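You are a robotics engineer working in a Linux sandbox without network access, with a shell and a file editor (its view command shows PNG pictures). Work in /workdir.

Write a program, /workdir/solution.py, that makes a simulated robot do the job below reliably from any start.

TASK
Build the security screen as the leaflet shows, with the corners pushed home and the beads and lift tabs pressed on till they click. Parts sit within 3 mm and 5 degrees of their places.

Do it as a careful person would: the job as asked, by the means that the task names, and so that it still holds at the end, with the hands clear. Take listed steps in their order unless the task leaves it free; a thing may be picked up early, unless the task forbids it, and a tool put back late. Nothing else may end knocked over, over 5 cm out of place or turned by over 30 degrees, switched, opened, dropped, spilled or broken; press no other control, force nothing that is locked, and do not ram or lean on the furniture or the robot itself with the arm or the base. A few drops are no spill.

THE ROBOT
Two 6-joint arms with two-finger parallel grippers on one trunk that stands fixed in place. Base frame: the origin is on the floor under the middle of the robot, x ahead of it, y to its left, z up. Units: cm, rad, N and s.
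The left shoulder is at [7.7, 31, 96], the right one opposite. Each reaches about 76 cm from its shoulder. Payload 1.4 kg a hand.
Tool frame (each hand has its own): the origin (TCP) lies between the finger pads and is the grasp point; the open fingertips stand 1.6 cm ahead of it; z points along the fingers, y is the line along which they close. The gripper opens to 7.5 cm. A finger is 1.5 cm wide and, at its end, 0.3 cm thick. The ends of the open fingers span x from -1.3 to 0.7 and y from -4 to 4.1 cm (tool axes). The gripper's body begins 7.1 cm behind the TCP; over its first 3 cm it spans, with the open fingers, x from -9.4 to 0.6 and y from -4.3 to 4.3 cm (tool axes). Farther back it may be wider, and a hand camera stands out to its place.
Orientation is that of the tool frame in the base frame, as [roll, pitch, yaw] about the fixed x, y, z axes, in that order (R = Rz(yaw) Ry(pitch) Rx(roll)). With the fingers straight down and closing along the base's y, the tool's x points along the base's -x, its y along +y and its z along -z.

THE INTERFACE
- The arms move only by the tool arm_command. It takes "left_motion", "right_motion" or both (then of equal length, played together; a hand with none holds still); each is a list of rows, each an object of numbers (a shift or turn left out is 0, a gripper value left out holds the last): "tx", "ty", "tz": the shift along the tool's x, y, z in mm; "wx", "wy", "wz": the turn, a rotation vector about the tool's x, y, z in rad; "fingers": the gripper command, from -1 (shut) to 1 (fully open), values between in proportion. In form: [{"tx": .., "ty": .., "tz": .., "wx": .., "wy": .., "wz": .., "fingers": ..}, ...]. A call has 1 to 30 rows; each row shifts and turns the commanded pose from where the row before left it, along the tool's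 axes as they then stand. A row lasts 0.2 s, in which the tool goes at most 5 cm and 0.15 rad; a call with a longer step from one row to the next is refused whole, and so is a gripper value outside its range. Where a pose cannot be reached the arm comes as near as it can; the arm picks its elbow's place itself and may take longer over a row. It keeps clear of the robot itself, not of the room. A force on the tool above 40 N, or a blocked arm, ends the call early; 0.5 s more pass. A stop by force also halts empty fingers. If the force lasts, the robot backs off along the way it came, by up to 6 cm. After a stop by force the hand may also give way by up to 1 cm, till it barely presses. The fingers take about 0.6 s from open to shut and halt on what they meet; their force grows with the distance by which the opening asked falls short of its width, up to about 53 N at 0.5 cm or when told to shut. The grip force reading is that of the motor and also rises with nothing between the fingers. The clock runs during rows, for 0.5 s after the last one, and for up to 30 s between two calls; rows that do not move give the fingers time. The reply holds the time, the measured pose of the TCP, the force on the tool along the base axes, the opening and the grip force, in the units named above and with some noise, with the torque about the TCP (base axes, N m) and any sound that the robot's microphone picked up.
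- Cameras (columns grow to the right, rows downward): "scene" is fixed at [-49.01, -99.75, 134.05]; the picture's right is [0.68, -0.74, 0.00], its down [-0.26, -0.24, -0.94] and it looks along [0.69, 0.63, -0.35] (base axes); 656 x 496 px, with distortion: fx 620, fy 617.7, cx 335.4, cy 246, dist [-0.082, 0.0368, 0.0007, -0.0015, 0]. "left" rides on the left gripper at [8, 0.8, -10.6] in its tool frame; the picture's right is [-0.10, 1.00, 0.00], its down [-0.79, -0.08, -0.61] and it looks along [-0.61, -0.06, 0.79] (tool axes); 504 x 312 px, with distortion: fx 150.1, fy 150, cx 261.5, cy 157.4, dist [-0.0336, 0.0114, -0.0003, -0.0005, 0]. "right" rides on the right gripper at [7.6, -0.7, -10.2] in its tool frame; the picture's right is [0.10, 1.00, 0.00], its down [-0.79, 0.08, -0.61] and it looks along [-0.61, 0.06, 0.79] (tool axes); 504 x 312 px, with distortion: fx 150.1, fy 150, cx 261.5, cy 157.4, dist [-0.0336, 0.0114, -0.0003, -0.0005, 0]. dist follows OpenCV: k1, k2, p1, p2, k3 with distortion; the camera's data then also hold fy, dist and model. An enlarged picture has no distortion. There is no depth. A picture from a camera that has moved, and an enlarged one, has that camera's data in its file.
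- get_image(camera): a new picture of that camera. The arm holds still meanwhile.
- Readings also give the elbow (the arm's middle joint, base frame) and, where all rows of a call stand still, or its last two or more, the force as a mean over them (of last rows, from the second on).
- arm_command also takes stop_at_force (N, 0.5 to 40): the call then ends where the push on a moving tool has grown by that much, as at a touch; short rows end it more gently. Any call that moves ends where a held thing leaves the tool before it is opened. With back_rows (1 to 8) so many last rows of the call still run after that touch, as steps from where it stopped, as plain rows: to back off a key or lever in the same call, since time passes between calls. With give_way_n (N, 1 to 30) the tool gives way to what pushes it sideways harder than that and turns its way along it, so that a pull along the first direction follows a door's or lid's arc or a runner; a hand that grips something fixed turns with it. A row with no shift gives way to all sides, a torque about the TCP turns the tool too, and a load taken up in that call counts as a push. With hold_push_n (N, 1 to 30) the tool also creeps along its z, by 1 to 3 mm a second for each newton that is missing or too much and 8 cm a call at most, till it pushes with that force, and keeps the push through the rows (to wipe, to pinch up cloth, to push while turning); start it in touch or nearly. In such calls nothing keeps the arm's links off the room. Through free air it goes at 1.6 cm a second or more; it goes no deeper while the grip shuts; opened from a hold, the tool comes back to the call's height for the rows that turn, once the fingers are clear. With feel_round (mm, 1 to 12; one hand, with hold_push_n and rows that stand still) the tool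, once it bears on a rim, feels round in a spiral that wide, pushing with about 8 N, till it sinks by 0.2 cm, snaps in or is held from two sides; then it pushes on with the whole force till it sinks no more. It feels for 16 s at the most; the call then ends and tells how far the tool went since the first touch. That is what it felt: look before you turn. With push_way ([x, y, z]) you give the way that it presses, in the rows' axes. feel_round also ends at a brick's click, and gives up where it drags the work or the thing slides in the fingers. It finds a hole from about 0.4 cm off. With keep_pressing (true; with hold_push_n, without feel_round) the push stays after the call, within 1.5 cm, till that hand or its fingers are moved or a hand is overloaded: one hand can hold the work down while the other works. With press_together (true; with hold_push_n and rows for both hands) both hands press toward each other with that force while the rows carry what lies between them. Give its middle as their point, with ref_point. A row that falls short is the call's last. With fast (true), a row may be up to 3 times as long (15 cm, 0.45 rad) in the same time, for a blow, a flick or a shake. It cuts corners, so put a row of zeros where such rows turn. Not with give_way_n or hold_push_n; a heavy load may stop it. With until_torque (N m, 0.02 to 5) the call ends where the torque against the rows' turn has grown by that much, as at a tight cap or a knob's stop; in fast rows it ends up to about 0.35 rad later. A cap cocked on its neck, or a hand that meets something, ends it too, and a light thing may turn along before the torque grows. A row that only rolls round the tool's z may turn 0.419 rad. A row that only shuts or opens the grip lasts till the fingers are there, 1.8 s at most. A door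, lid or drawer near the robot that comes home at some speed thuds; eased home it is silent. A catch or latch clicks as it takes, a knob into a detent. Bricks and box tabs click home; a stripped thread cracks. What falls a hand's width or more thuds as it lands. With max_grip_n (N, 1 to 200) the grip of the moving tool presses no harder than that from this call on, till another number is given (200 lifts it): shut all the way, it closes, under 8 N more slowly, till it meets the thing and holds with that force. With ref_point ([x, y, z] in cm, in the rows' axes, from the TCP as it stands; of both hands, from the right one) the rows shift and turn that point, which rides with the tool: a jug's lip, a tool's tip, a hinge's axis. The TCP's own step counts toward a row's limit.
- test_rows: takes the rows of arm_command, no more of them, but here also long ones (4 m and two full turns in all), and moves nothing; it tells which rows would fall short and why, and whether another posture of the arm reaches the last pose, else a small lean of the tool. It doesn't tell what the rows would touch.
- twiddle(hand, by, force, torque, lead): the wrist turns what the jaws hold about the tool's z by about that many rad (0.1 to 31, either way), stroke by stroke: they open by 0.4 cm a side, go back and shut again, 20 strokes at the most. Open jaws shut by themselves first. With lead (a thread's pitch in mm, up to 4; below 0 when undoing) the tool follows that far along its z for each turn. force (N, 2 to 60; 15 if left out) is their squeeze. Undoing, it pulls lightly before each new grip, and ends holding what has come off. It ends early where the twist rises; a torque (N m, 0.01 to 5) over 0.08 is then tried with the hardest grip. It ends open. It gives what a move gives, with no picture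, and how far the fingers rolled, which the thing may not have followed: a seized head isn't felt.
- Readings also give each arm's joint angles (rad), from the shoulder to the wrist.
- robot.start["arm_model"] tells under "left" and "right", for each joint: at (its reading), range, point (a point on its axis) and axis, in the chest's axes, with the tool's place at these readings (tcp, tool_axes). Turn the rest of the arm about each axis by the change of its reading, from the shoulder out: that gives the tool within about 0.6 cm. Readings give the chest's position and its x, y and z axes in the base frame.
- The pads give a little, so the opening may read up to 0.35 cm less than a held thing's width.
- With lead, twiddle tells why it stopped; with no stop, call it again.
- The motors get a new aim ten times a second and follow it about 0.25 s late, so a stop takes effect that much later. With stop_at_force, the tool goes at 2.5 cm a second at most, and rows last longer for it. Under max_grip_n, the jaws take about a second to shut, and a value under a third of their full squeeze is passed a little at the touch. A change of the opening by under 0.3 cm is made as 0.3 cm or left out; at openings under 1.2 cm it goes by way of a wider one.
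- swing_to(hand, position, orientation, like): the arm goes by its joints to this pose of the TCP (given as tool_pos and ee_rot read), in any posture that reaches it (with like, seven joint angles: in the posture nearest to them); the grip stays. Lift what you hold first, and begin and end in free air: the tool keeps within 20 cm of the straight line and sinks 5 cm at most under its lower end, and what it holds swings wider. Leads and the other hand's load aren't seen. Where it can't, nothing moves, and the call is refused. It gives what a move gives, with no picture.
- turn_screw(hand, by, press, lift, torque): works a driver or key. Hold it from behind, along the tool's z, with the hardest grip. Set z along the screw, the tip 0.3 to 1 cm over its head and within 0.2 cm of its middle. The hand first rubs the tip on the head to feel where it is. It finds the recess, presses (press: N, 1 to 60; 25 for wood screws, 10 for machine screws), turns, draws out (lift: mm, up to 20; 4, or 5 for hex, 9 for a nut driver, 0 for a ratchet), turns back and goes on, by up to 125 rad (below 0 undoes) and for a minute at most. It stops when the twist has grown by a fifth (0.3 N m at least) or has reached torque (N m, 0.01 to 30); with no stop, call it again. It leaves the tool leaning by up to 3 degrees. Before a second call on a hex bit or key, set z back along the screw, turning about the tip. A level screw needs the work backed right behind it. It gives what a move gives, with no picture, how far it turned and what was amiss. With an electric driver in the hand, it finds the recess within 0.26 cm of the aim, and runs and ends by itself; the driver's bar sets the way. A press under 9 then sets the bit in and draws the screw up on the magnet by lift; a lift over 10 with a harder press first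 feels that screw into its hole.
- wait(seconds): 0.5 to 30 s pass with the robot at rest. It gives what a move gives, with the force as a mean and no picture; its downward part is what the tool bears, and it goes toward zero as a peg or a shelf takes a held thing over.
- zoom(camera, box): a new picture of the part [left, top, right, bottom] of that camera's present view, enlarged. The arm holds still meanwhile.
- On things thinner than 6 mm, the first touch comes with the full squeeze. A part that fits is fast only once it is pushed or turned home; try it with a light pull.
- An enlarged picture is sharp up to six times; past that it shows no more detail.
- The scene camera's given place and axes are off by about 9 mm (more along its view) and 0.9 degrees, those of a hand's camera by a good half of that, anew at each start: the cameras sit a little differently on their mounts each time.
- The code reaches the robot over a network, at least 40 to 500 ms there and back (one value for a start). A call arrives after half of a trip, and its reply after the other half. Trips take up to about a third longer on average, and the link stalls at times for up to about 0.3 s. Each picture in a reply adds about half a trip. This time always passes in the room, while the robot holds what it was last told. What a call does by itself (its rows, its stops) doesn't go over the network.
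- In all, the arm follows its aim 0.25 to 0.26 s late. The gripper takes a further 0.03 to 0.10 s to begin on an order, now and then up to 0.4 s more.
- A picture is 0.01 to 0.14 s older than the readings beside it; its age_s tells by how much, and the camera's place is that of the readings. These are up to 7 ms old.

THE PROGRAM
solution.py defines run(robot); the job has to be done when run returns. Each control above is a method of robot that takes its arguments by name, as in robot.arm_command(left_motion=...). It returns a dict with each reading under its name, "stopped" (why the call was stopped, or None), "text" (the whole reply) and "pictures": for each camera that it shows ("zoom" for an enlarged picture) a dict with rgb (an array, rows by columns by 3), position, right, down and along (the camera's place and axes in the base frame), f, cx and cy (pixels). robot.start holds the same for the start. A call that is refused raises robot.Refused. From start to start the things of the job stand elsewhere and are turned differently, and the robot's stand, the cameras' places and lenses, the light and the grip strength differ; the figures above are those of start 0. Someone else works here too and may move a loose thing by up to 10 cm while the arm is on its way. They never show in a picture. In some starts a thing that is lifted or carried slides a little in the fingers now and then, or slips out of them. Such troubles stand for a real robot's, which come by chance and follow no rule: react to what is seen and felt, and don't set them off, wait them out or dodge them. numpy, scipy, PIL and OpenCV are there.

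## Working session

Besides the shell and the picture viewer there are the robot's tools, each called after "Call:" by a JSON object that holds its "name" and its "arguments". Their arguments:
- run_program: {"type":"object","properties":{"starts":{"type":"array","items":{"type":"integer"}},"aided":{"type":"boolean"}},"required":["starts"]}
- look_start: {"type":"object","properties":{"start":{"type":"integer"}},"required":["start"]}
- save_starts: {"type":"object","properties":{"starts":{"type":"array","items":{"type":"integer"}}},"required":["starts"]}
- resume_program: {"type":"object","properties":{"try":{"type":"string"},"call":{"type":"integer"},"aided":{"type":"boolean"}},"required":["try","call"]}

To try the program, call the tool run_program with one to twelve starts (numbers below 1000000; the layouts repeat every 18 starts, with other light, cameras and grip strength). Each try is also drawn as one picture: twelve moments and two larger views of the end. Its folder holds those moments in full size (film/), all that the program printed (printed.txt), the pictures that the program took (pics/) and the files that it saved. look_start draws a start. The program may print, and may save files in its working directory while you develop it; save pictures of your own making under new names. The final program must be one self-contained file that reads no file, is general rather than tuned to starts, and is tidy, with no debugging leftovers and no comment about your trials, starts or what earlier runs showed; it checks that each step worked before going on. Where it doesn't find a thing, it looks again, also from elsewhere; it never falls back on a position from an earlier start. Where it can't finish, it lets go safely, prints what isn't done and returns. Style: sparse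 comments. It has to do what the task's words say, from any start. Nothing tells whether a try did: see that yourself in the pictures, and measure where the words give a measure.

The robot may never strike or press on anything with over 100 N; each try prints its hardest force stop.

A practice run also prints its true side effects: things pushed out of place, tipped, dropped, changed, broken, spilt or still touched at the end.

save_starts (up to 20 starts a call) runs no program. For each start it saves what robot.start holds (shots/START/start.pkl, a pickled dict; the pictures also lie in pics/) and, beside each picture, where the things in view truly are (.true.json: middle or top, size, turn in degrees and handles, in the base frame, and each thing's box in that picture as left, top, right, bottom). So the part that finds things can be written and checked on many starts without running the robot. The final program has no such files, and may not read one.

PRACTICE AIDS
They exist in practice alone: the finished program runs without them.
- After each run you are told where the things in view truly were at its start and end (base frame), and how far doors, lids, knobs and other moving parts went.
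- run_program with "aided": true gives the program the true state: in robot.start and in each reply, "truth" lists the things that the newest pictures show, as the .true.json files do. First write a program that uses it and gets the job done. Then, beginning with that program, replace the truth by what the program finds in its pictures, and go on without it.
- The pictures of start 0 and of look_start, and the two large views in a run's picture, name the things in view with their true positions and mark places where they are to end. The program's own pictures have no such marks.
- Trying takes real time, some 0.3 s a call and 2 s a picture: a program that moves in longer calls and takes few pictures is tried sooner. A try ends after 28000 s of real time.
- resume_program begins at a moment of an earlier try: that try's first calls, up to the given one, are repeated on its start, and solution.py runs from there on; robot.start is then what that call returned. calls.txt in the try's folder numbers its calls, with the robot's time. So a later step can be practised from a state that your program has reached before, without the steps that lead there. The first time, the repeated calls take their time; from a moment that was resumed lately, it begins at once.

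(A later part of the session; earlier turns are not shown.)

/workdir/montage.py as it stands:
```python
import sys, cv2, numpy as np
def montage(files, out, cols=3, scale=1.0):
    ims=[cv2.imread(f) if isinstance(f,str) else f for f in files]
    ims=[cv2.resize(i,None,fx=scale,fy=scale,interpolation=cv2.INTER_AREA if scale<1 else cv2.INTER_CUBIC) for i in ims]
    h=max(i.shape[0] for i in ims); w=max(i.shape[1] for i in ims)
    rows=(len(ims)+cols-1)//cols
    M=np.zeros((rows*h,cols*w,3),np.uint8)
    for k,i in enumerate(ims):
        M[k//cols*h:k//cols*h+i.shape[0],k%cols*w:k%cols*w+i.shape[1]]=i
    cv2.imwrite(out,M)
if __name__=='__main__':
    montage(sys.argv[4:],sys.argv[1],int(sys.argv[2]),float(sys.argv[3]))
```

View /workdir/v/a.png

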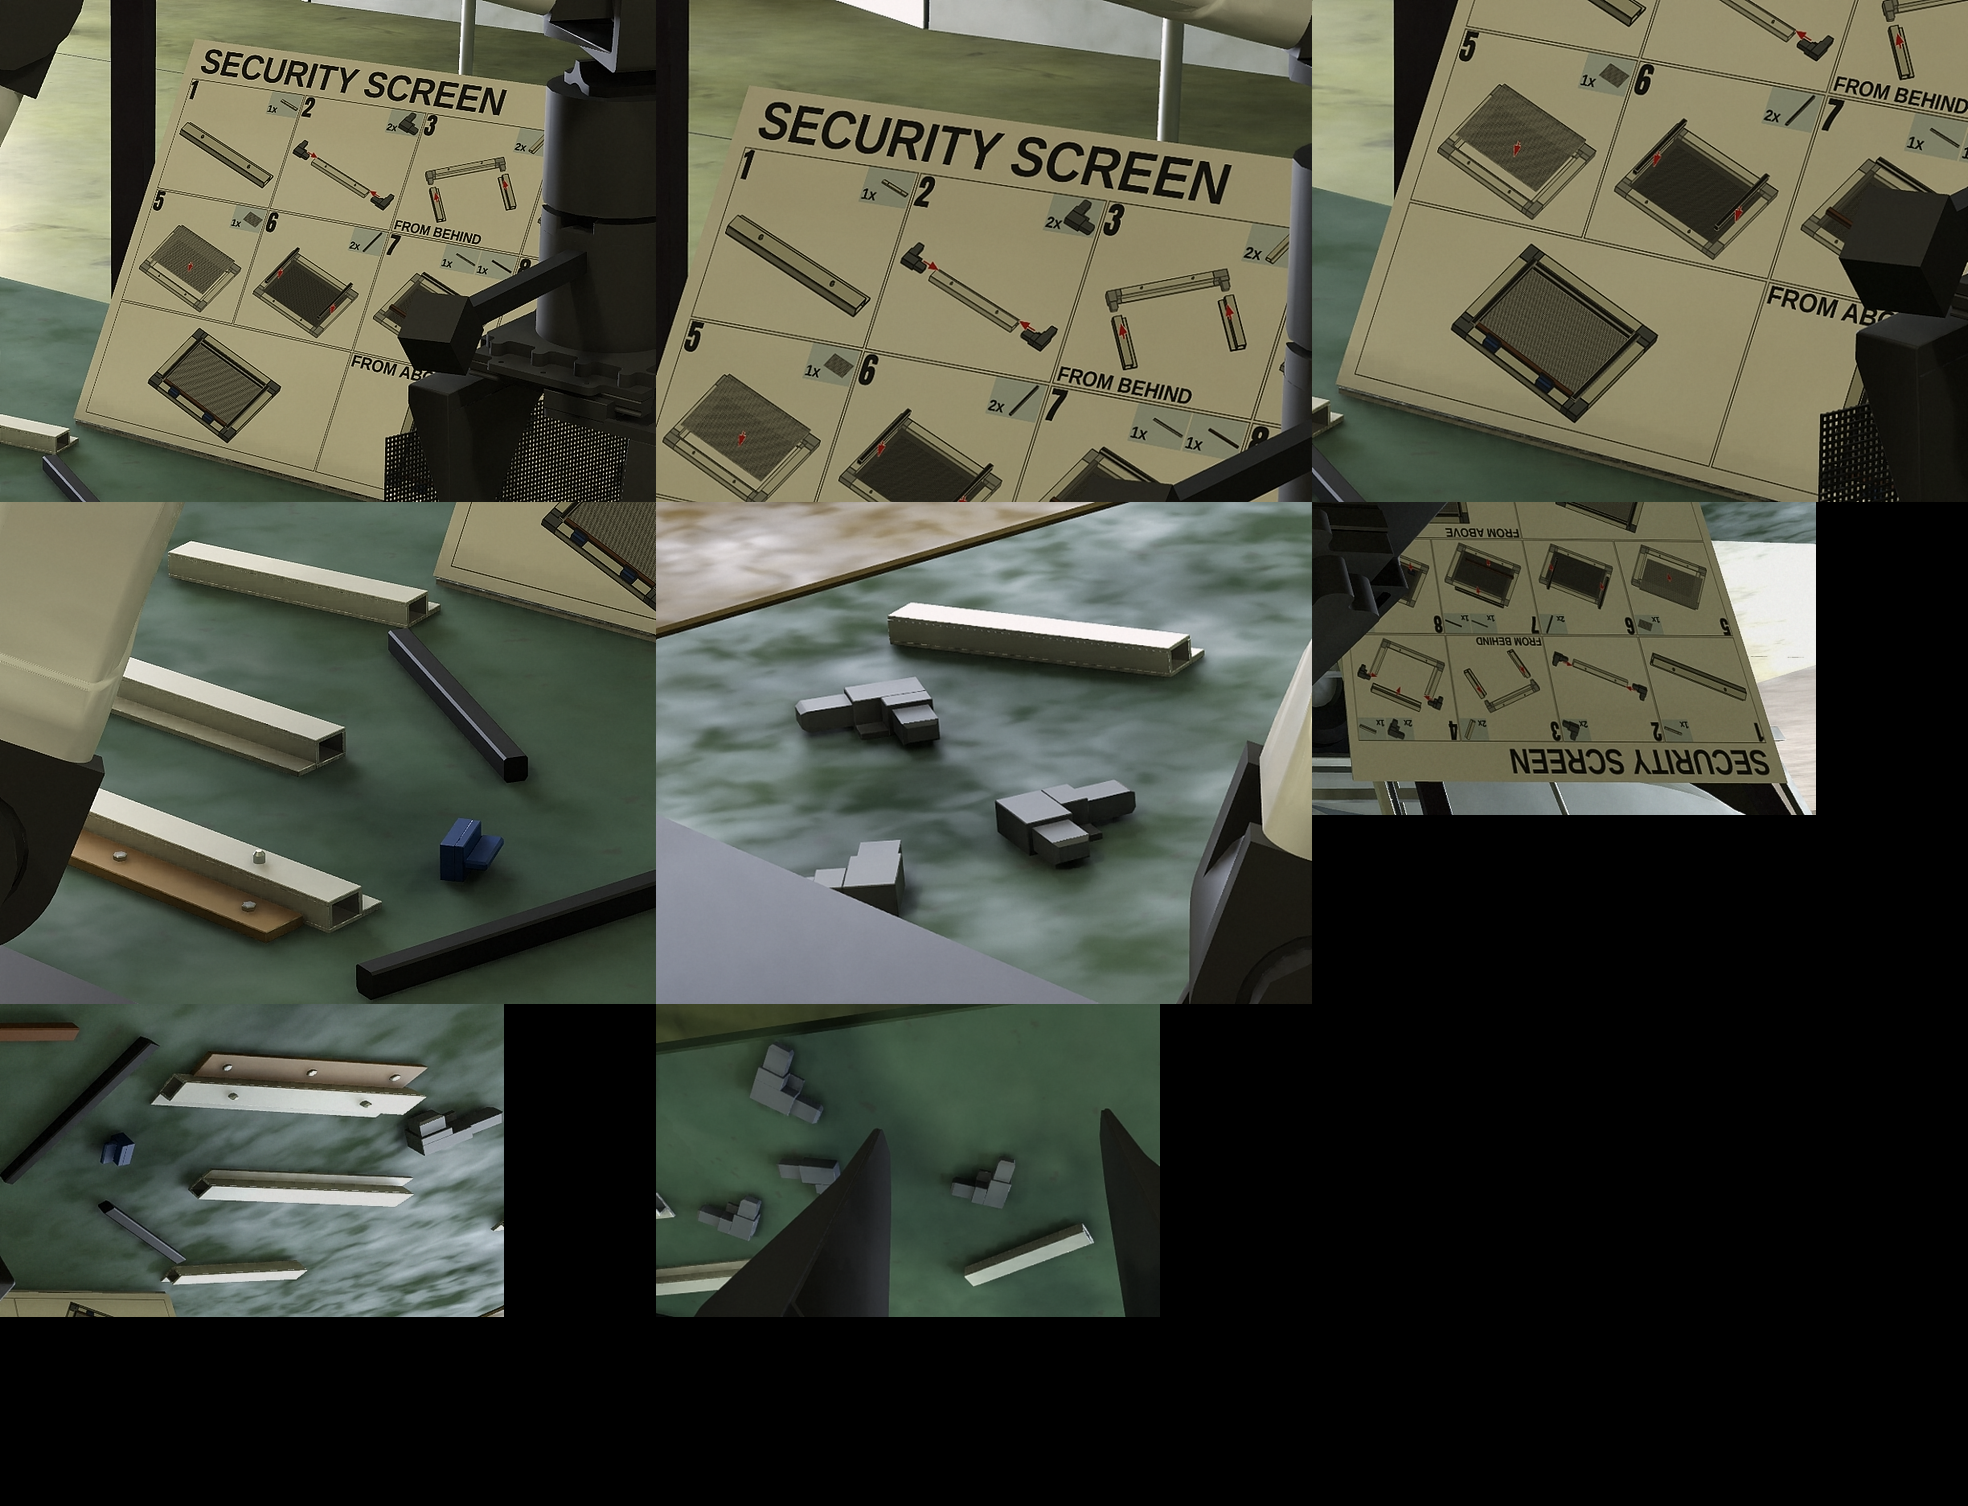

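```bash
cd /workdir; cat > solution.py <<'EOF'
def run(robot):
    for b in [[25,85,135,167],[125,55,235,137],[70,135,180,217],[155,105,265,187],[100,180,210,262],[175,150,285,232],
              [345,205,455,287],[400,175,510,257],[245,275,355,357],[410,100,520,182],[310,150,420,232],[110,280,250,385]]:
        robot.zoom(camera="scene", box=b)
EOF
```

```text
(no output)
```

Call:
{"name": "run_program", "arguments": {"starts": [1]}}

```text
start 1: the program ran to its end; ended at 3 s after 12 calls; force stops 0; side effects: none; picture: runs/003_start1/film.png
truly, at the start (base frame, cm): studded bottom rail middle [46.0, 5.9, 74.9], turned -83.0 degrees; plain top rail middle [62.2, 21.9, 74.7], turned 55.0 degrees; security mesh panel middle [49.6, -32.4, 82.9], turned 1.0 degrees; short screen rail middle [61.1, 37.7, 74.7], turned 12.0 degrees; short screen rail middle [52.9, 49.5, 74.7], turned 33.0 degrees; screen corner stake middle [46.8, 28.0, 74.7], turned -35.0 degrees; screen corner stake middle [33.0, 23.2, 74.7], turned 20.0 degrees; screen corner stake middle [46.0, 37.5, 74.7], turned -87.0 degrees; screen corner stake middle [37.8, 40.1, 74.7], turned -89.0 degrees; short clamping bead middle [52.9, -9.7, 74.6], turned 85.0 degrees; short clamping bead middle [66.5, -8.1, 74.6], turned 116.0 degrees; long clamping bead middle [63.9, -22.9, 74.6], turned -177.0 degrees; long clamping bead middle [44.7, -46.8, 74.6], turned 11.0 degrees; lift tab middle [33.7, 2.1, 74.8], turned -152.0 degrees; lift tab middle [43.2, -21.2, 74.8], turned -179.0 degrees; slotted mesh stand middle [49.6, -32.7, 75.6], turned -89.0 degrees
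truly, at the end (base frame, cm): studded bottom rail middle [46.0, 5.9, 74.9], turned -83.0 degrees; plain top rail middle [62.2, 21.9, 74.7], turned 55.0 degrees; security mesh panel middle [49.6, -32.4, 82.9], turned 1.0 degrees; short screen rail middle [61.1, 37.7, 74.7], turned 12.0 degrees; short screen rail middle [52.9, 49.5, 74.7], turned 33.0 degrees; screen corner stake middle [46.8, 28.0, 74.7], turned -35.0 degrees; screen corner stake middle [33.0, 23.2, 74.7], turned 20.0 degrees; screen corner stake middle [46.0, 37.5, 74.7], turned -87.0 degrees; screen corner stake middle [37.8, 40.1, 74.7], turned -89.0 degrees; short clamping bead middle [52.9, -9.7, 74.6], turned 85.0 degrees; short clamping bead middle [66.5, -8.1, 74.6], turned 116.0 degrees; long clamping bead middle [63.9, -22.9, 74.6], turned -177.0 degrees; long clamping bead middle [44.7, -46.8, 74.6], turned 11.0 degrees; lift tab middle [33.7, 2.1, 74.8], turned -152.0 degrees; lift tab middle [43.2, -21.2, 74.8], turned -179.0 degrees; slotted mesh stand middle [49.6, -32.7, 75.6], turned -89.0 degrees
```

```bash
cd /workdir; python3 montage.py v/a.png 3 1 runs/003_start1/pics/00[1-6]*zoom*.png;  python3 montage.py v/b.png 3 1 runs/003_start1/pics/00[7-9]*zoom*.png runs/003_start1/pics/01*zoom*.png
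```

```text
(no output)
```

View /workdir/v/a.png

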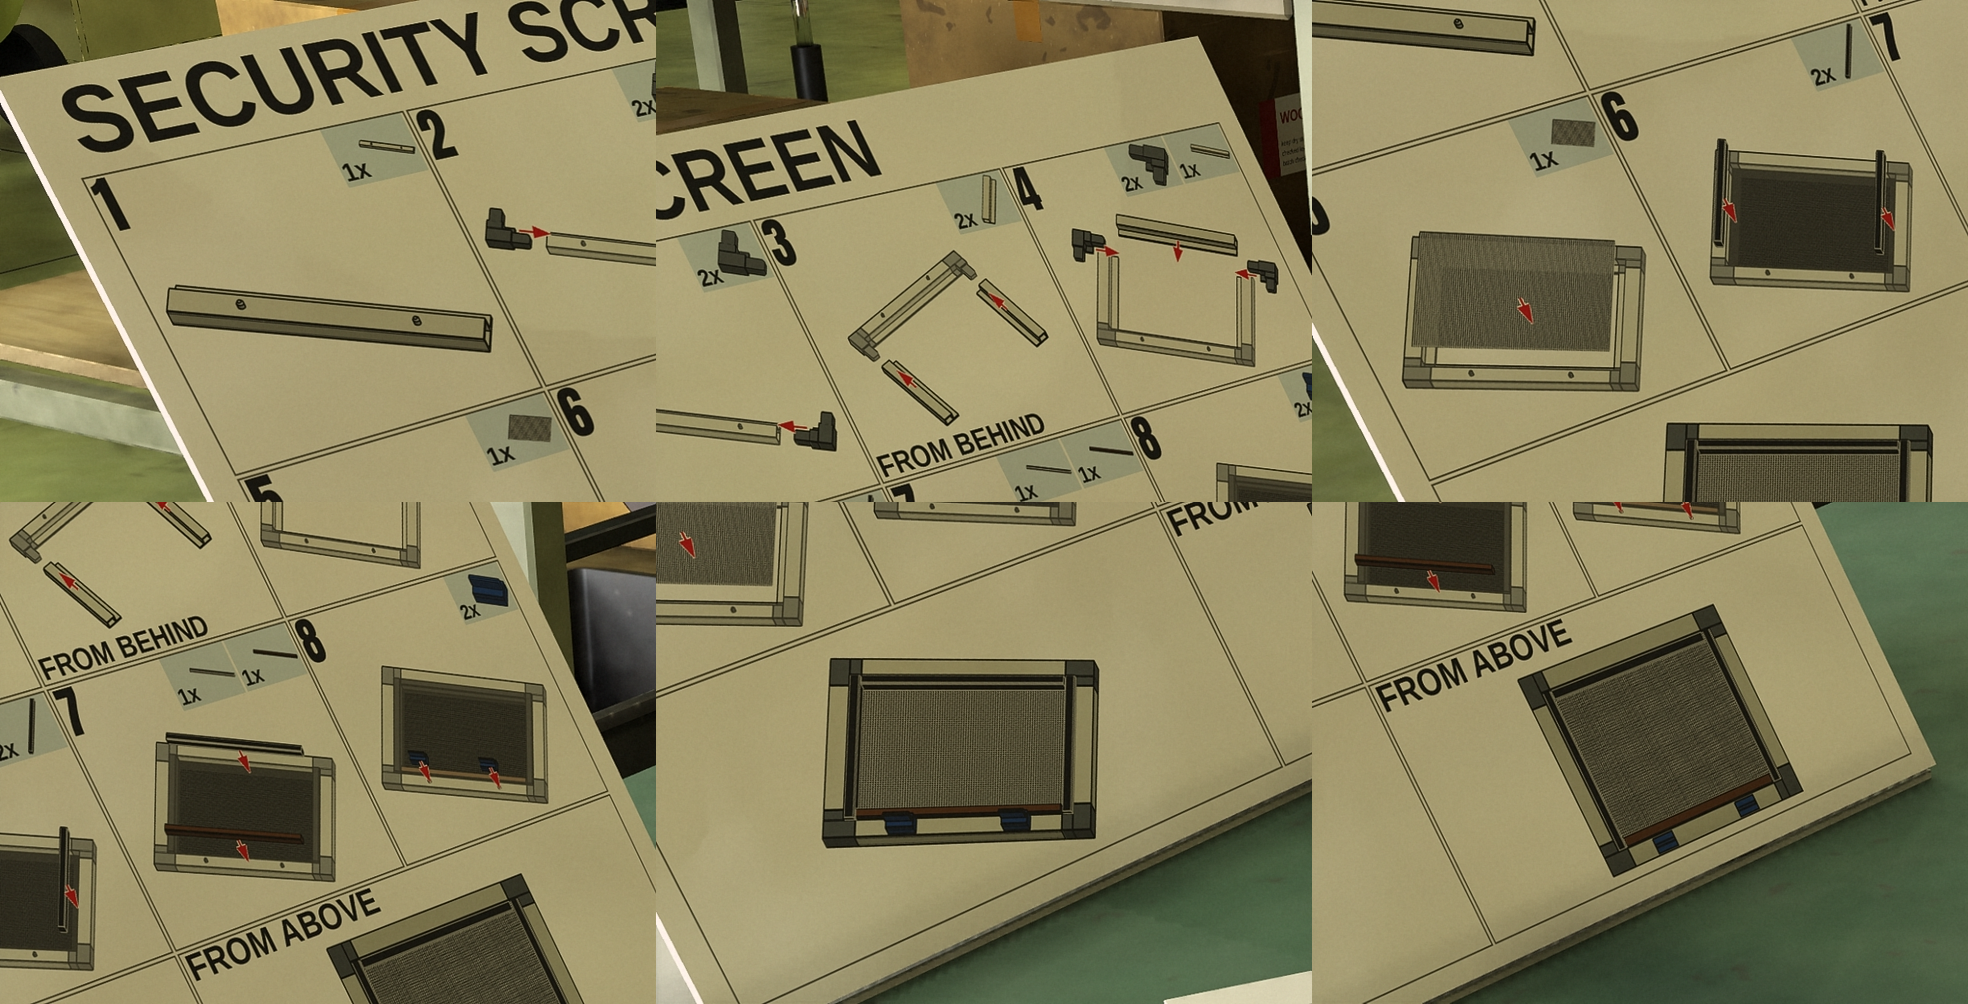

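View /workdir/v/b.png

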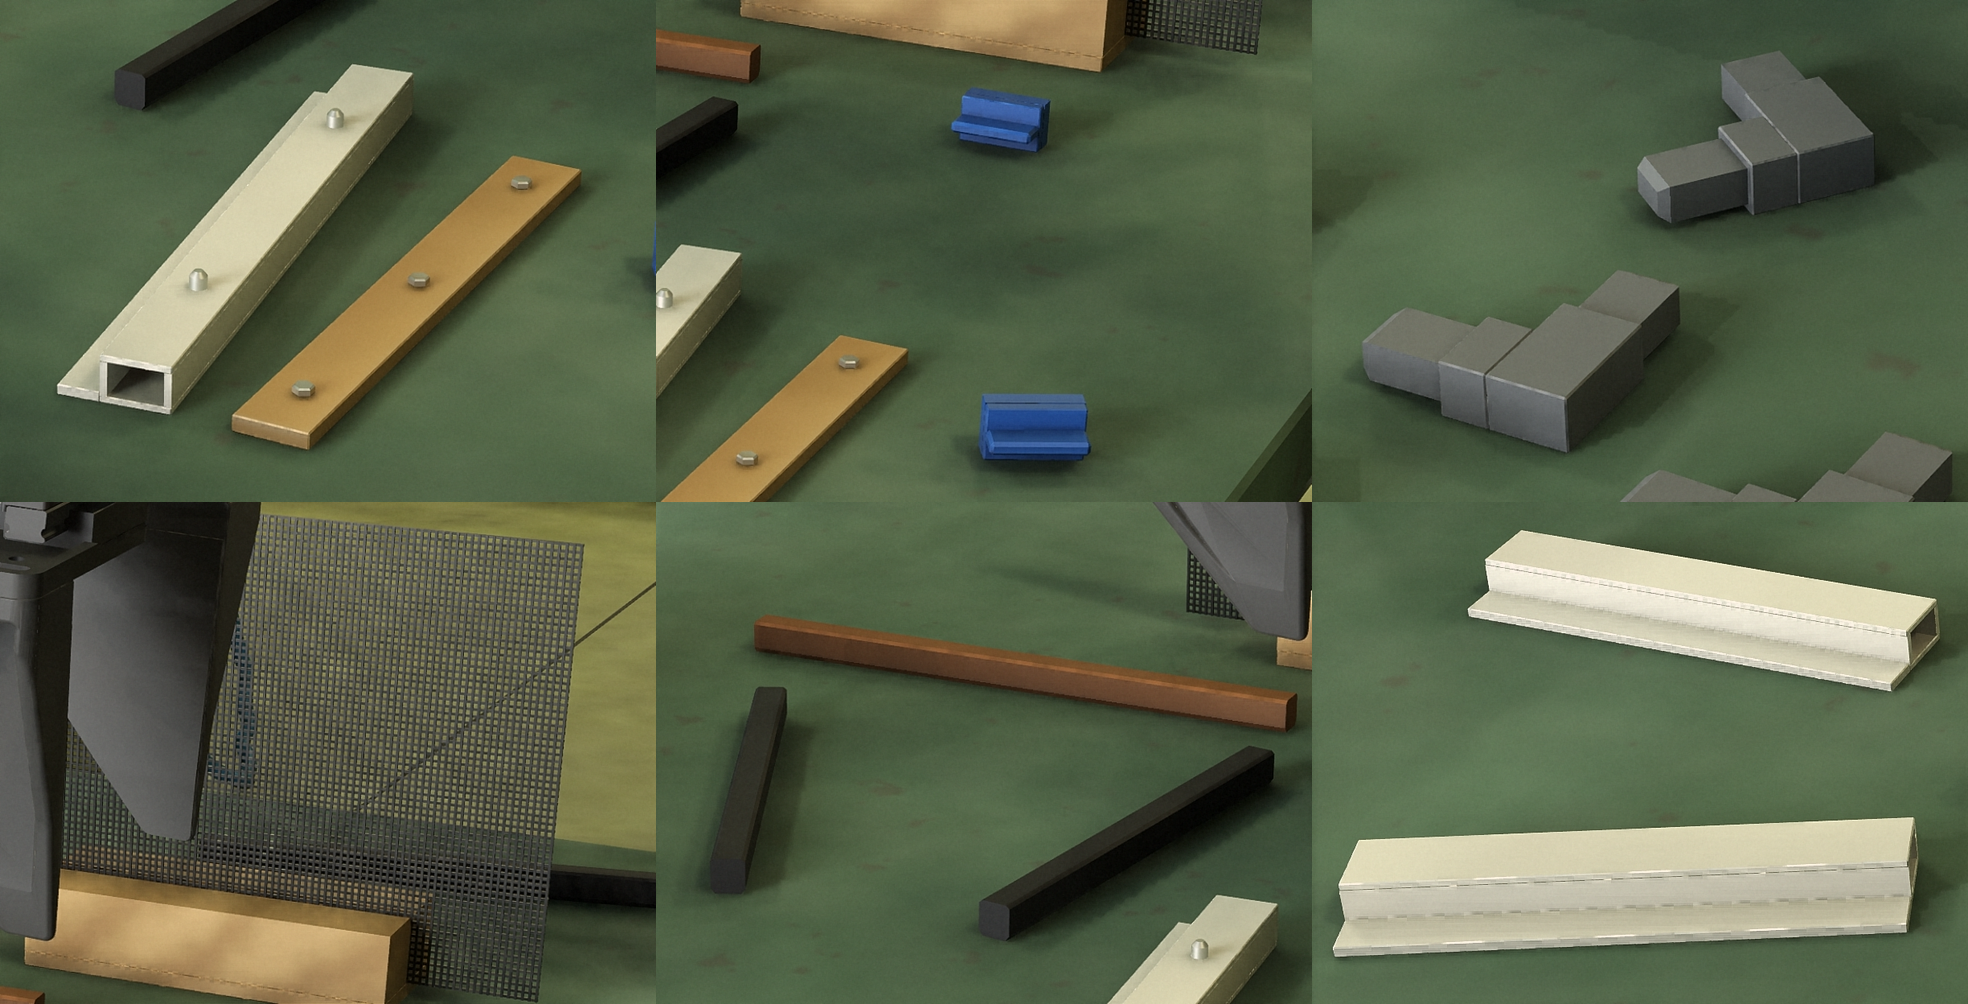

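```bash
cd /workdir
cat > solution.py <<'EOF'
import numpy as np, time, os, pickle
def run(robot):
    print(os.getcwd(), os.cpu_count())
    def show(tag,r):
        print(tag, r['time_s'], r['left_tool_pos'], r['left_ee_rot'], r['left_ft_force'], r['left_joint angles'], r['left_width'], r['stopped'], list(r.get('pictures',{})))
    show('start',robot.start)
    t=time.time()
    r=robot.arm_command(left_motion=[{}]); show('zero',r); print(r['text']); print(r.keys())
    for i in range(2):
        r=robot.arm_command(left_motion=[{}]); show('zero',r)
    r=robot.arm_command(left_motion=[{'tx':-20,'ty':-20}]*5); show('x+10,y-10',r); print(r['text'])
    r=robot.arm_command(left_motion=[{}]*3); show('zero',r); print(r['text'])
    r=robot.arm_command(left_motion=[{'tz':20}]*5); show('z-10',r)
    for ax in ['tx','ty','tz']:
        for s in (1,-1):
            for i in range(8):
                r=robot.arm_command(left_motion=[{ax:s*1.5}]); show(ax+str(s),r)
    print(time.time()-t)
    r=robot.test_rows(left_motion=[{'tx':-400}]); print(r)
    t=time.time()
    r=robot.get_image(camera='left'); print(r['text'], r.keys(), time.time()-t)
    t=time.time()
    r=robot.zoom(camera='left',box=[0,0,504,312]); print(r['text'], r.keys(), time.time()-t)
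    r=robot.zoom(camera='left',box=[200,100,300,200]); print(r['text'], {k:(v if k!='rgb' else v.shape) for k,v in r['pictures']['zoom'].items()})
    r=robot.zoom(camera='left',box=[100,100,400,150]); print(r['text'], {k:(v if k!='rgb' else v.shape) for k,v in r['pictures']['zoom'].items()})
    r=robot.arm_command(left_motion=[{'fingers':-1}]); show('shut',r)
    r=robot.zoom(camera='left',box=[200,100,300,200])
    pickle.dump({'a':1},open('test.pkl','wb'))
    t=time.time(); a=np.random.rand(1000,1000); a@a; print('mat',time.time()-t)
EOF
```

```text
(no output)
```

Call:
{"name": "run_program", "arguments": {"starts": [1]}}

```text
start 1: the program ran to its end; ended at 51 s after 61 calls; force stops 0; side effects: none; picture: runs/004_start1/film.png
truly, at the start (base frame, cm): studded bottom rail middle [46.0, 5.9, 74.9], turned -83.0 degrees; plain top rail middle [62.2, 21.9, 74.7], turned 55.0 degrees; security mesh panel middle [49.6, -32.4, 82.9], turned 1.0 degrees; short screen rail middle [61.1, 37.7, 74.7], turned 12.0 degrees; short screen rail middle [52.9, 49.5, 74.7], turned 33.0 degrees; screen corner stake middle [46.8, 28.0, 74.7], turned -35.0 degrees; screen corner stake middle [33.0, 23.2, 74.7], turned 20.0 degrees; screen corner stake middle [46.0, 37.5, 74.7], turned -87.0 degrees; screen corner stake middle [37.8, 40.1, 74.7], turned -89.0 degrees; short clamping bead middle [52.9, -9.7, 74.6], turned 85.0 degrees; short clamping bead middle [66.5, -8.1, 74.6], turned 116.0 degrees; long clamping bead middle [63.9, -22.9, 74.6], turned -177.0 degrees; long clamping bead middle [44.7, -46.8, 74.6], turned 11.0 degrees; lift tab middle [33.7, 2.1, 74.8], turned -152.0 degrees; lift tab middle [43.2, -21.2, 74.8], turned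 -179.0 degrees; slotted mesh stand middle [49.6, -32.7, 75.6], turned -89.0 degrees
truly, at the end (base frame, cm): studded bottom rail middle [46.0, 5.9, 74.9], turned -83.0 degrees; plain top rail middle [62.2, 21.9, 74.7], turned 55.0 degrees; security mesh panel middle [49.6, -32.4, 82.9], turned 1.0 degrees; short screen rail middle [61.1, 37.7, 74.7], turned 12.0 degrees; short screen rail middle [52.9, 49.5, 74.7], turned 33.0 degrees; screen corner stake middle [46.8, 28.0, 74.7], turned -35.0 degrees; screen corner stake middle [33.0, 23.2, 74.7], turned 20.0 degrees; screen corner stake middle [46.0, 37.5, 74.7], turned -87.0 degrees; screen corner stake middle [37.8, 40.1, 74.7], turned -89.0 degrees; short clamping bead middle [52.9, -9.7, 74.6], turned 85.0 degrees; short clamping bead middle [66.5, -8.1, 74.6], turned 116.0 degrees; long clamping bead middle [63.9, -22.9, 74.6], turned -177.0 degrees; long clamping bead middle [44.7, -46.8, 74.6], turned 11.0 degrees; lift tab middle [33.7, 2.1, 74.8], turned -152.0 degrees; lift tab middle [43.2, -21.2, 74.8], turned -179.0 degrees; slotted mesh stand middle [49.6, -32.7, 75.6], turned -89.0 degrees
.798, 0.0, 1.244, 1.094, 1.562, 0.435] 7.5 None []
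tz-1 42.4 [42.92, 10.78, 84.67] [-3.133, 0.0, -3.14] [-0.7, 0.7, -0.1] [0.433, 0.798, 0.0, 1.244, 1.096, 1.562, 0.435] 7.5 None []
tz-1 43.3 [42.95, 10.77, 84.8] [-3.131, 0.002, -3.14] [3.9, -2.5, -1.2] [0.433, 0.798, 0.0, 1.237, 1.101, 1.562, 0.435] 7.5 None []
tz-1 44.2 [42.98, 10.66, 84.91] [-3.131, 0.002, 3.142] [-1.9, 0.7, -0.2] [0.435, 0.798, 0.0, 1.232, 1.105, 1.562, 0.435] 7.5 None []
tz-1 45.0 [42.94, 10.69, 84.94] [-3.133, 0.0, 3.142] [-1.9, 0.9, -0.6] [0.433, 0.798, 0.0, 1.232, 1.108, 1.562, 0.435] 7.5 None []
tz-1 45.9 [42.92, 10.73, 84.98] [-3.133, -0.002, -3.14] [-2.3, 1.1, -0.2] [0.433, 0.798, 0.0, 1.229, 1.112, 1.562, 0.435] 7.5 None []
tz-1 46.8 [42.85, 10.71, 85.05] [-3.134, -0.004, 3.141] [-4.3, 1.8, -1.3] [0.435, 0.798, 0.0, 1.229, 1.115, 1.562, 0.435] 7.5 None []
tz-1 47.6 [42.95, 10.7, 85.24] [-3.134, -0.002, -3.14] [-1.1, -0.2, -1.2] [0.433, 0.798, 0.0, 1.218, 1.124, 1.562, 0.435] 7.5 None []
tz-1 48.5 [42.88, 10.7, 85.31] [-3.134, -0.004, 3.141] [7.4, -2.3, -1.7] [0.435, 0.798, 0.0, 1.22, 1.126, 1.562, 0.435] 7.5 None []
26.076327800750732
{'stopped': None, 'text': 'left hand would fall short: row 1 (row 1: joint 4 at its end (1 is at the shoulder); short by 33.1 cm and 0.0 rad; no clear posture reaches the last pose from here)', 'left hand would fall short': 'row 1 (row 1: joint 4 at its end (1 is at the shoulder); short by 33.1 cm and 0.0 rad; no clear posture reaches the last pose from here)', 'pictures': {}}
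taken dict_keys(['stopped', 'text', 'taken', 'pictures']) 0.45190882682800293
0.98 times; it has an f, cx and cy of its own dict_keys(['stopped', 'text', '0.98 times; it has an f, cx and cy of its own', 'pictures']) 0.4096496105194092
3.10 times; it has an f, cx and cy of its own {'position': array([35.03, 11.51, 95.88]), 'right': array([ 0.0964,  0.9953, -0.0072]), 'down': array([ 0.7908, -0.0722,  0.6079]), 'along': array([ 0.6046, -0.0644, -0.794 ]), 'f': 465.2, 'cx': 287.9, 'cy': 179.4, 'age_s': 0.022, 'rgb': (313, 504, 3)}
1.64 times; it has an f, cx and cy of its own {'position': array([35.03, 11.51, 95.88]), 'right': array([ 0.0964,  0.9953, -0.0072]), 'down': array([ 0.7907, -0.0722,  0.608 ]), 'along': array([ 0.6046, -0.0644, -0.794 ]), 'f': 246.3, 'cx': 271.0, 'cy': 210.5, 'age_s': 0.042, 'rgb': (313, 504, 3)}
shut 50.8 [42.9, 10.76, 85.43] [-3.136, -0.004, -3.14] [-0.5, 0.8, 0.0] [0.435, 0.796, 0.0, 1.215, 1.131, 1.566, 0.435] 0.0 None []
mat 0.06038522720336914
```

```bash
cd /workdir; ls runs/004_start1 runs/004_start1/pics; head -n 88 runs/004_start1/printed.txt | grep -v '^right_\|^chest' | cut -c1-170
```

```text
runs/004_start1:
calls.txt
film
film.png
pics
printed.txt
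solution.py
test.pkl

runs/004_start1/pics:
000_left.json
000_left.png
000_right.json
000_right.png
000_scene.json
000_scene.png
065_left.json
065_left.png
066_zoom.json
066_zoom.png
067_zoom.json
067_zoom.png
068_zoom.json
068_zoom.png
070_zoom.json
070_zoom.png
/workdir/runs/004_start1 2
start 0.0 [34.34, 19.31, 95.58] [-3.137, -0.003, 3.142] [-0.5, 0.2, -0.5] [0.312, 0.281, 0.0, 1.599, 1.264, 1.566, 0.312] 7.5 None ['scene', 'right', 'left']
zero 0.8 [34.34, 19.33, 95.58] [-3.137, -0.003, 3.142] [0.0, 1.1, -0.7] [0.312, 0.281, 0.0, 1.599, 1.264, 1.566, 0.312] 7.5 None []
time_s: 0.8
left_tool_pos: [34.34, 19.33, 95.58]
left_ee_rot: [-3.137, -0.003, 3.142]
left_ft_force: [0.0, 1.1, -0.7]
left_mean force: [0.12, -0.02, 0.0]
left_torque: [0.03, -0.01, -0.01]
left_width: 7.5
left_grasp_force: 0.1
left_joint angles: [0.312, 0.281, 0.0, 1.599, 1.264, 1.566, 0.312]
left_elbow: [14.89, 27.1, 121.39]
left joints allow a turn about the tool's z of: [2.443, -1.745]
dict_keys(['stopped', 'text', 'time_s', 'left_tool_pos', 'left_ee_rot', 'left_ft_force', 'left_mean force', 'left_torque', 'left_width', 'left_grasp_force', 'left_joint a
zero 1.7 [34.34, 19.33, 95.58] [-3.137, -0.003, 3.142] [-0.3, 0.3, -1.7] [0.312, 0.281, 0.0, 1.599, 1.264, 1.566, 0.312] 7.5 None []
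zero 2.5 [34.34, 19.33, 95.58] [-3.137, -0.003, 3.142] [-0.9, -0.4, -0.6] [0.312, 0.281, 0.0, 1.599, 1.264, 1.566, 0.312] 7.5 None []
x+10,y-10 4.2 [43.08, 10.84, 95.75] [-3.13, 0.005, 3.141] [-2.0, 1.2, 0.0] [0.429, 0.791, 0.0, 0.81, 1.531, 1.562, 0.429] 7.5 None []
time_s: 4.2
left_tool_pos: [43.08, 10.84, 95.75]
left_ee_rot: [-3.13, 0.005, 3.141]
left_ft_force: [-2.0, 1.2, 0.0]
left_torque: [0.0, -0.01, -0.04]
left_width: 7.5
left_grasp_force: 0.1
left_joint angles: [0.429, 0.791, 0.0, 0.81, 1.531, 1.562, 0.429]
left_elbow: [24.9, 21.28, 114.58]
left hand out of reach, approached as far as the arm can: row 5 (row 5: joint 4 at its end (1 is at the shoulder); short by 2.0 cm and 0.0 rad)
left joints allow a turn about the tool's z of: [0.175, -1.571]
zero 5.4 [43.09, 10.84, 95.75] [-3.129, 0.007, -3.141] [-1.1, 1.3, -0.5] [0.429, 0.791, 0.0, 0.81, 1.529, 1.562, 0.429] 7.5 None []
time_s: 5.4
left_tool_pos: [43.09, 10.84, 95.75]
left_ee_rot: [-3.129, 0.007, -3.141]
left_ft_force: [-1.1, 1.3, -0.5]
left_mean force: [-1.44, 1.02, -0.41]
left_torque: [-0.01, -0.01, -0.02]
left_width: 7.5
left_grasp_force: 0.0
left_joint angles: [0.429, 0.791, 0.0, 0.81, 1.529, 1.562, 0.429]
left_elbow: [24.9, 21.28, 114.58]
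left joints allow a turn about the tool's z of: [0.175, -1.571]
z-10 7.1 [43.01, 10.78, 85.88] [-3.129, 0.005, 3.142] [1.3, 0.0, 2.7] [0.431, 0.784, 0.0, 1.218, 1.131, 1.562, 0.433] 7.5 None []
tx1 7.9 [42.85, 10.8, 85.82] [-3.131, 0.002, -3.141] [3.2, -1.4, 2.0] [0.433, 0.782, 0.0, 1.223, 1.131, 1.562, 0.433] 7.5 None []
tx1 8.8 [42.64, 10.89, 85.55] [-3.135, -0.003, 3.142] [8.9, -3.6, -0.6] [0.433, 0.78, 0.0, 1.237, 1.124, 1.562, 0.433] 7.5 None []
tx1 9.7 [42.44, 10.86, 85.41] [-3.137, -0.009, -3.141] [3.1, -1.1, -0.3] [0.435, 0.78, 0.0, 1.244, 1.122, 1.562, 0.436] 7.5 None []
tx1 10.5 [42.28, 10.82, 85.39] [-3.137, -0.009, -3.141] [3.2, -1.4, -0.2] [0.438, 0.777, 0.0, 1.253, 1.119, 1.562, 0.438] 7.5 None []
tx1 11.4 [42.17, 10.84, 85.43] [-3.137, -0.009, -3.141] [8.3, -3.8, 0.5] [0.438, 0.77, 0.0, 1.262, 1.114, 1.562, 0.438] 7.5 None []
tx1 12.3 [42.07, 10.89, 85.42] [-3.137, -0.009, -3.141] [8.3, -3.3, 0.9] [0.438, 0.766, 0.0, 1.271, 1.11, 1.562, 0.438] 7.5 None []
tx1 13.1 [41.88, 10.87, 85.34] [-3.137, -0.009, -3.141] [2.6, -0.8, -0.5] [0.44, 0.761, 0.0, 1.283, 1.105, 1.562, 0.44] 7.5 None []
tx1 14.0 [41.72, 10.84, 85.41] [-3.137, -0.009, -3.141] [7.7, -3.3, 0.6] [0.443, 0.752, 0.0, 1.292, 1.101, 1.562, 0.442] 7.5 None []
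tx-1 14.8 [41.77, 10.86, 85.42] [-3.137, -0.009, -3.141] [-1.9, 1.5, -1.3] [0.442, 0.754, 0.0, 1.288, 1.105, 1.562, 0.442] 7.5 None []
tx-1 15.7 [41.83, 10.84, 85.5] [-3.135, -0.007, 3.142] [-6.6, 2.8, -1.4] [0.442, 0.756, 0.0, 1.285, 1.105, 1.562, 0.442] 7.5 None []
tx-1 16.6 [42.14, 10.72, 85.7] [-3.131, 0.003, -3.141] [-1.5, 0.6, 0.1] [0.442, 0.756, 0.0, 1.274, 1.105, 1.562, 0.442] 7.5 None []
tx-1 17.4 [42.29, 10.71, 85.71] [-3.131, 0.003, -3.14] [-5.7, 1.9, -0.2] [0.44, 0.759, 0.0, 1.265, 1.108, 1.562, 0.442] 7.5 None []
tx-1 18.3 [42.49, 10.7, 85.72] [-3.131, 0.005, -3.14] [-3.7, 1.1, -1.7] [0.438, 0.768, 0.0, 1.253, 1.114, 1.562, 0.44] 7.5 None []
tx-1 19.2 [42.59, 10.61, 85.63] [-3.131, 0.005, -3.14] [-2.9, 0.5, -1.1] [0.438, 0.773, 0.0, 1.244, 1.115, 1.562, 0.44] 7.5 None []
```

```bash
cd /workdir; grep '^t[yz]' runs/004_start1/printed.txt | head -24 | cut -c1-125; python3 montage.py v/a.png 2 1.5 runs/004_start1/pics/{065_left,066_zoom,067_zoom,070_zoom}.png
```

```text
ty1 21.7 [42.95, 10.58, 85.75] [-3.129, 0.005, -3.14] [1.1, -0.9, 0.2] [0.436, 0.787, 0.0, 1.216, 1.127, 1.562, 0.436] 7.5 No
ty1 22.6 [42.92, 10.77, 85.66] [-3.131, 0.002, -3.141] [-2.5, 0.2, 0.3] [0.433, 0.787, 0.0, 1.222, 1.127, 1.562, 0.433] 7.5 N
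ty1 23.4 [42.92, 10.95, 85.57] [-3.133, 0.0, -3.14] [2.0, -0.1, 0.2] [0.429, 0.787, 0.0, 1.225, 1.127, 1.562, 0.431] 7.5 None
ty1 24.3 [42.96, 11.09, 85.58] [-3.133, -0.002, -3.14] [1.3, -1.1, -0.2] [0.426, 0.787, 0.0, 1.225, 1.127, 1.562, 0.428] 7.5 
ty1 25.2 [42.84, 11.23, 85.45] [-3.134, -0.006, -3.14] [5.9, -3.1, 1.0] [0.424, 0.785, 0.0, 1.232, 1.126, 1.562, 0.426] 7.5 N
ty1 26.1 [42.84, 11.38, 85.33] [-3.136, -0.007, -3.14] [2.9, -2.4, 0.3] [0.421, 0.785, 0.0, 1.237, 1.122, 1.562, 0.422] 7.5 N
ty1 26.9 [42.75, 11.67, 85.31] [-3.138, -0.011, -3.14] [3.3, -1.8, 0.1] [0.415, 0.782, 0.0, 1.246, 1.121, 1.562, 0.417] 7.5 N
ty1 27.8 [42.77, 11.81, 85.28] [-3.138, -0.011, -3.14] [3.5, -1.3, -0.9] [0.414, 0.782, 0.0, 1.248, 1.121, 1.564, 0.414] 7.5 
ty-1 28.6 [42.77, 11.74, 85.31] [-3.138, -0.011, 3.142] [3.0, -0.9, 0.1] [0.415, 0.782, 0.0, 1.248, 1.121, 1.564, 0.414] 7.5 
ty-1 29.5 [42.74, 11.64, 85.32] [-3.138, -0.011, 3.14] [-1.5, 0.9, -1.4] [0.417, 0.782, 0.0, 1.244, 1.122, 1.562, 0.415] 7.5 
ty-1 30.4 [42.77, 11.57, 85.34] [-3.136, -0.009, 3.138] [-4.0, 3.2, -0.7] [0.419, 0.784, 0.0, 1.244, 1.122, 1.562, 0.415] 7.5
ty-1 31.2 [42.83, 11.5, 85.41] [-3.136, -0.007, 3.14] [-1.0, 0.9, -1.2] [0.419, 0.782, 0.0, 1.241, 1.122, 1.562, 0.417] 7.5 N
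ty-1 32.1 [42.96, 11.28, 85.58] [-3.133, 0.0, 3.141] [-2.2, 1.4, -0.9] [0.422, 0.782, 0.0, 1.232, 1.124, 1.562, 0.422] 7.5 No
ty-1 33.0 [42.95, 11.13, 85.65] [-3.133, 0.001, 3.141] [-4.7, 2.3, -0.8] [0.424, 0.784, 0.0, 1.229, 1.126, 1.562, 0.426] 7.5 
ty-1 33.8 [42.93, 10.98, 85.68] [-3.131, 0.001, 3.141] [-2.3, 1.5, -0.7] [0.428, 0.784, 0.0, 1.227, 1.126, 1.562, 0.428] 7.5 
ty-1 34.7 [42.99, 10.8, 85.72] [-3.131, 0.003, 3.142] [-1.9, 1.3, 0.2] [0.431, 0.785, 0.0, 1.218, 1.127, 1.562, 0.431] 7.5 No
tz1 35.5 [43.02, 10.78, 85.61] [-3.131, 0.003, 3.142] [4.3, -1.5, 0.6] [0.431, 0.789, 0.0, 1.218, 1.126, 1.562, 0.431] 7.5 No
tz1 36.4 [42.99, 10.75, 85.54] [-3.131, 0.002, 3.142] [-6.3, 3.1, -0.3] [0.433, 0.791, 0.0, 1.218, 1.126, 1.562, 0.433] 7.5 N
tz1 37.2 [42.99, 10.74, 85.43] [-3.131, 0.002, 3.142] [-4.3, 1.8, 0.6] [0.433, 0.792, 0.0, 1.222, 1.122, 1.562, 0.433] 7.5 No
tz1 38.1 [43.02, 10.74, 85.29] [-3.131, 0.002, 3.142] [-1.0, 1.0, -0.2] [0.433, 0.794, 0.0, 1.222, 1.119, 1.562, 0.433] 7.5 N
tz1 39.0 [42.99, 10.67, 85.09] [-3.131, 0.002, 3.142] [-7.8, 5.2, 0.0] [0.433, 0.798, 0.0, 1.225, 1.112, 1.562, 0.435] 7.5 No
tz1 39.8 [42.96, 10.7, 84.93] [-3.131, 0.002, 3.142] [0.0, -0.4, 0.9] [0.433, 0.796, 0.0, 1.234, 1.105, 1.562, 0.435] 7.5 Non
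tz1 40.7 [42.93, 10.73, 84.83] [-3.131, 0.002, 3.142] [1.5, -0.3, 1.5] [0.433, 0.796, 0.0, 1.237, 1.101, 1.562, 0.435] 7.5 No
tz1 41.6 [42.91, 10.75, 84.66] [-3.131, 0.002, 3.142] [0.9, 0.2, 0.4] [0.433, 0.798, 0.0, 1.244, 1.094, 1.562, 0.435] 7.5 Non
```

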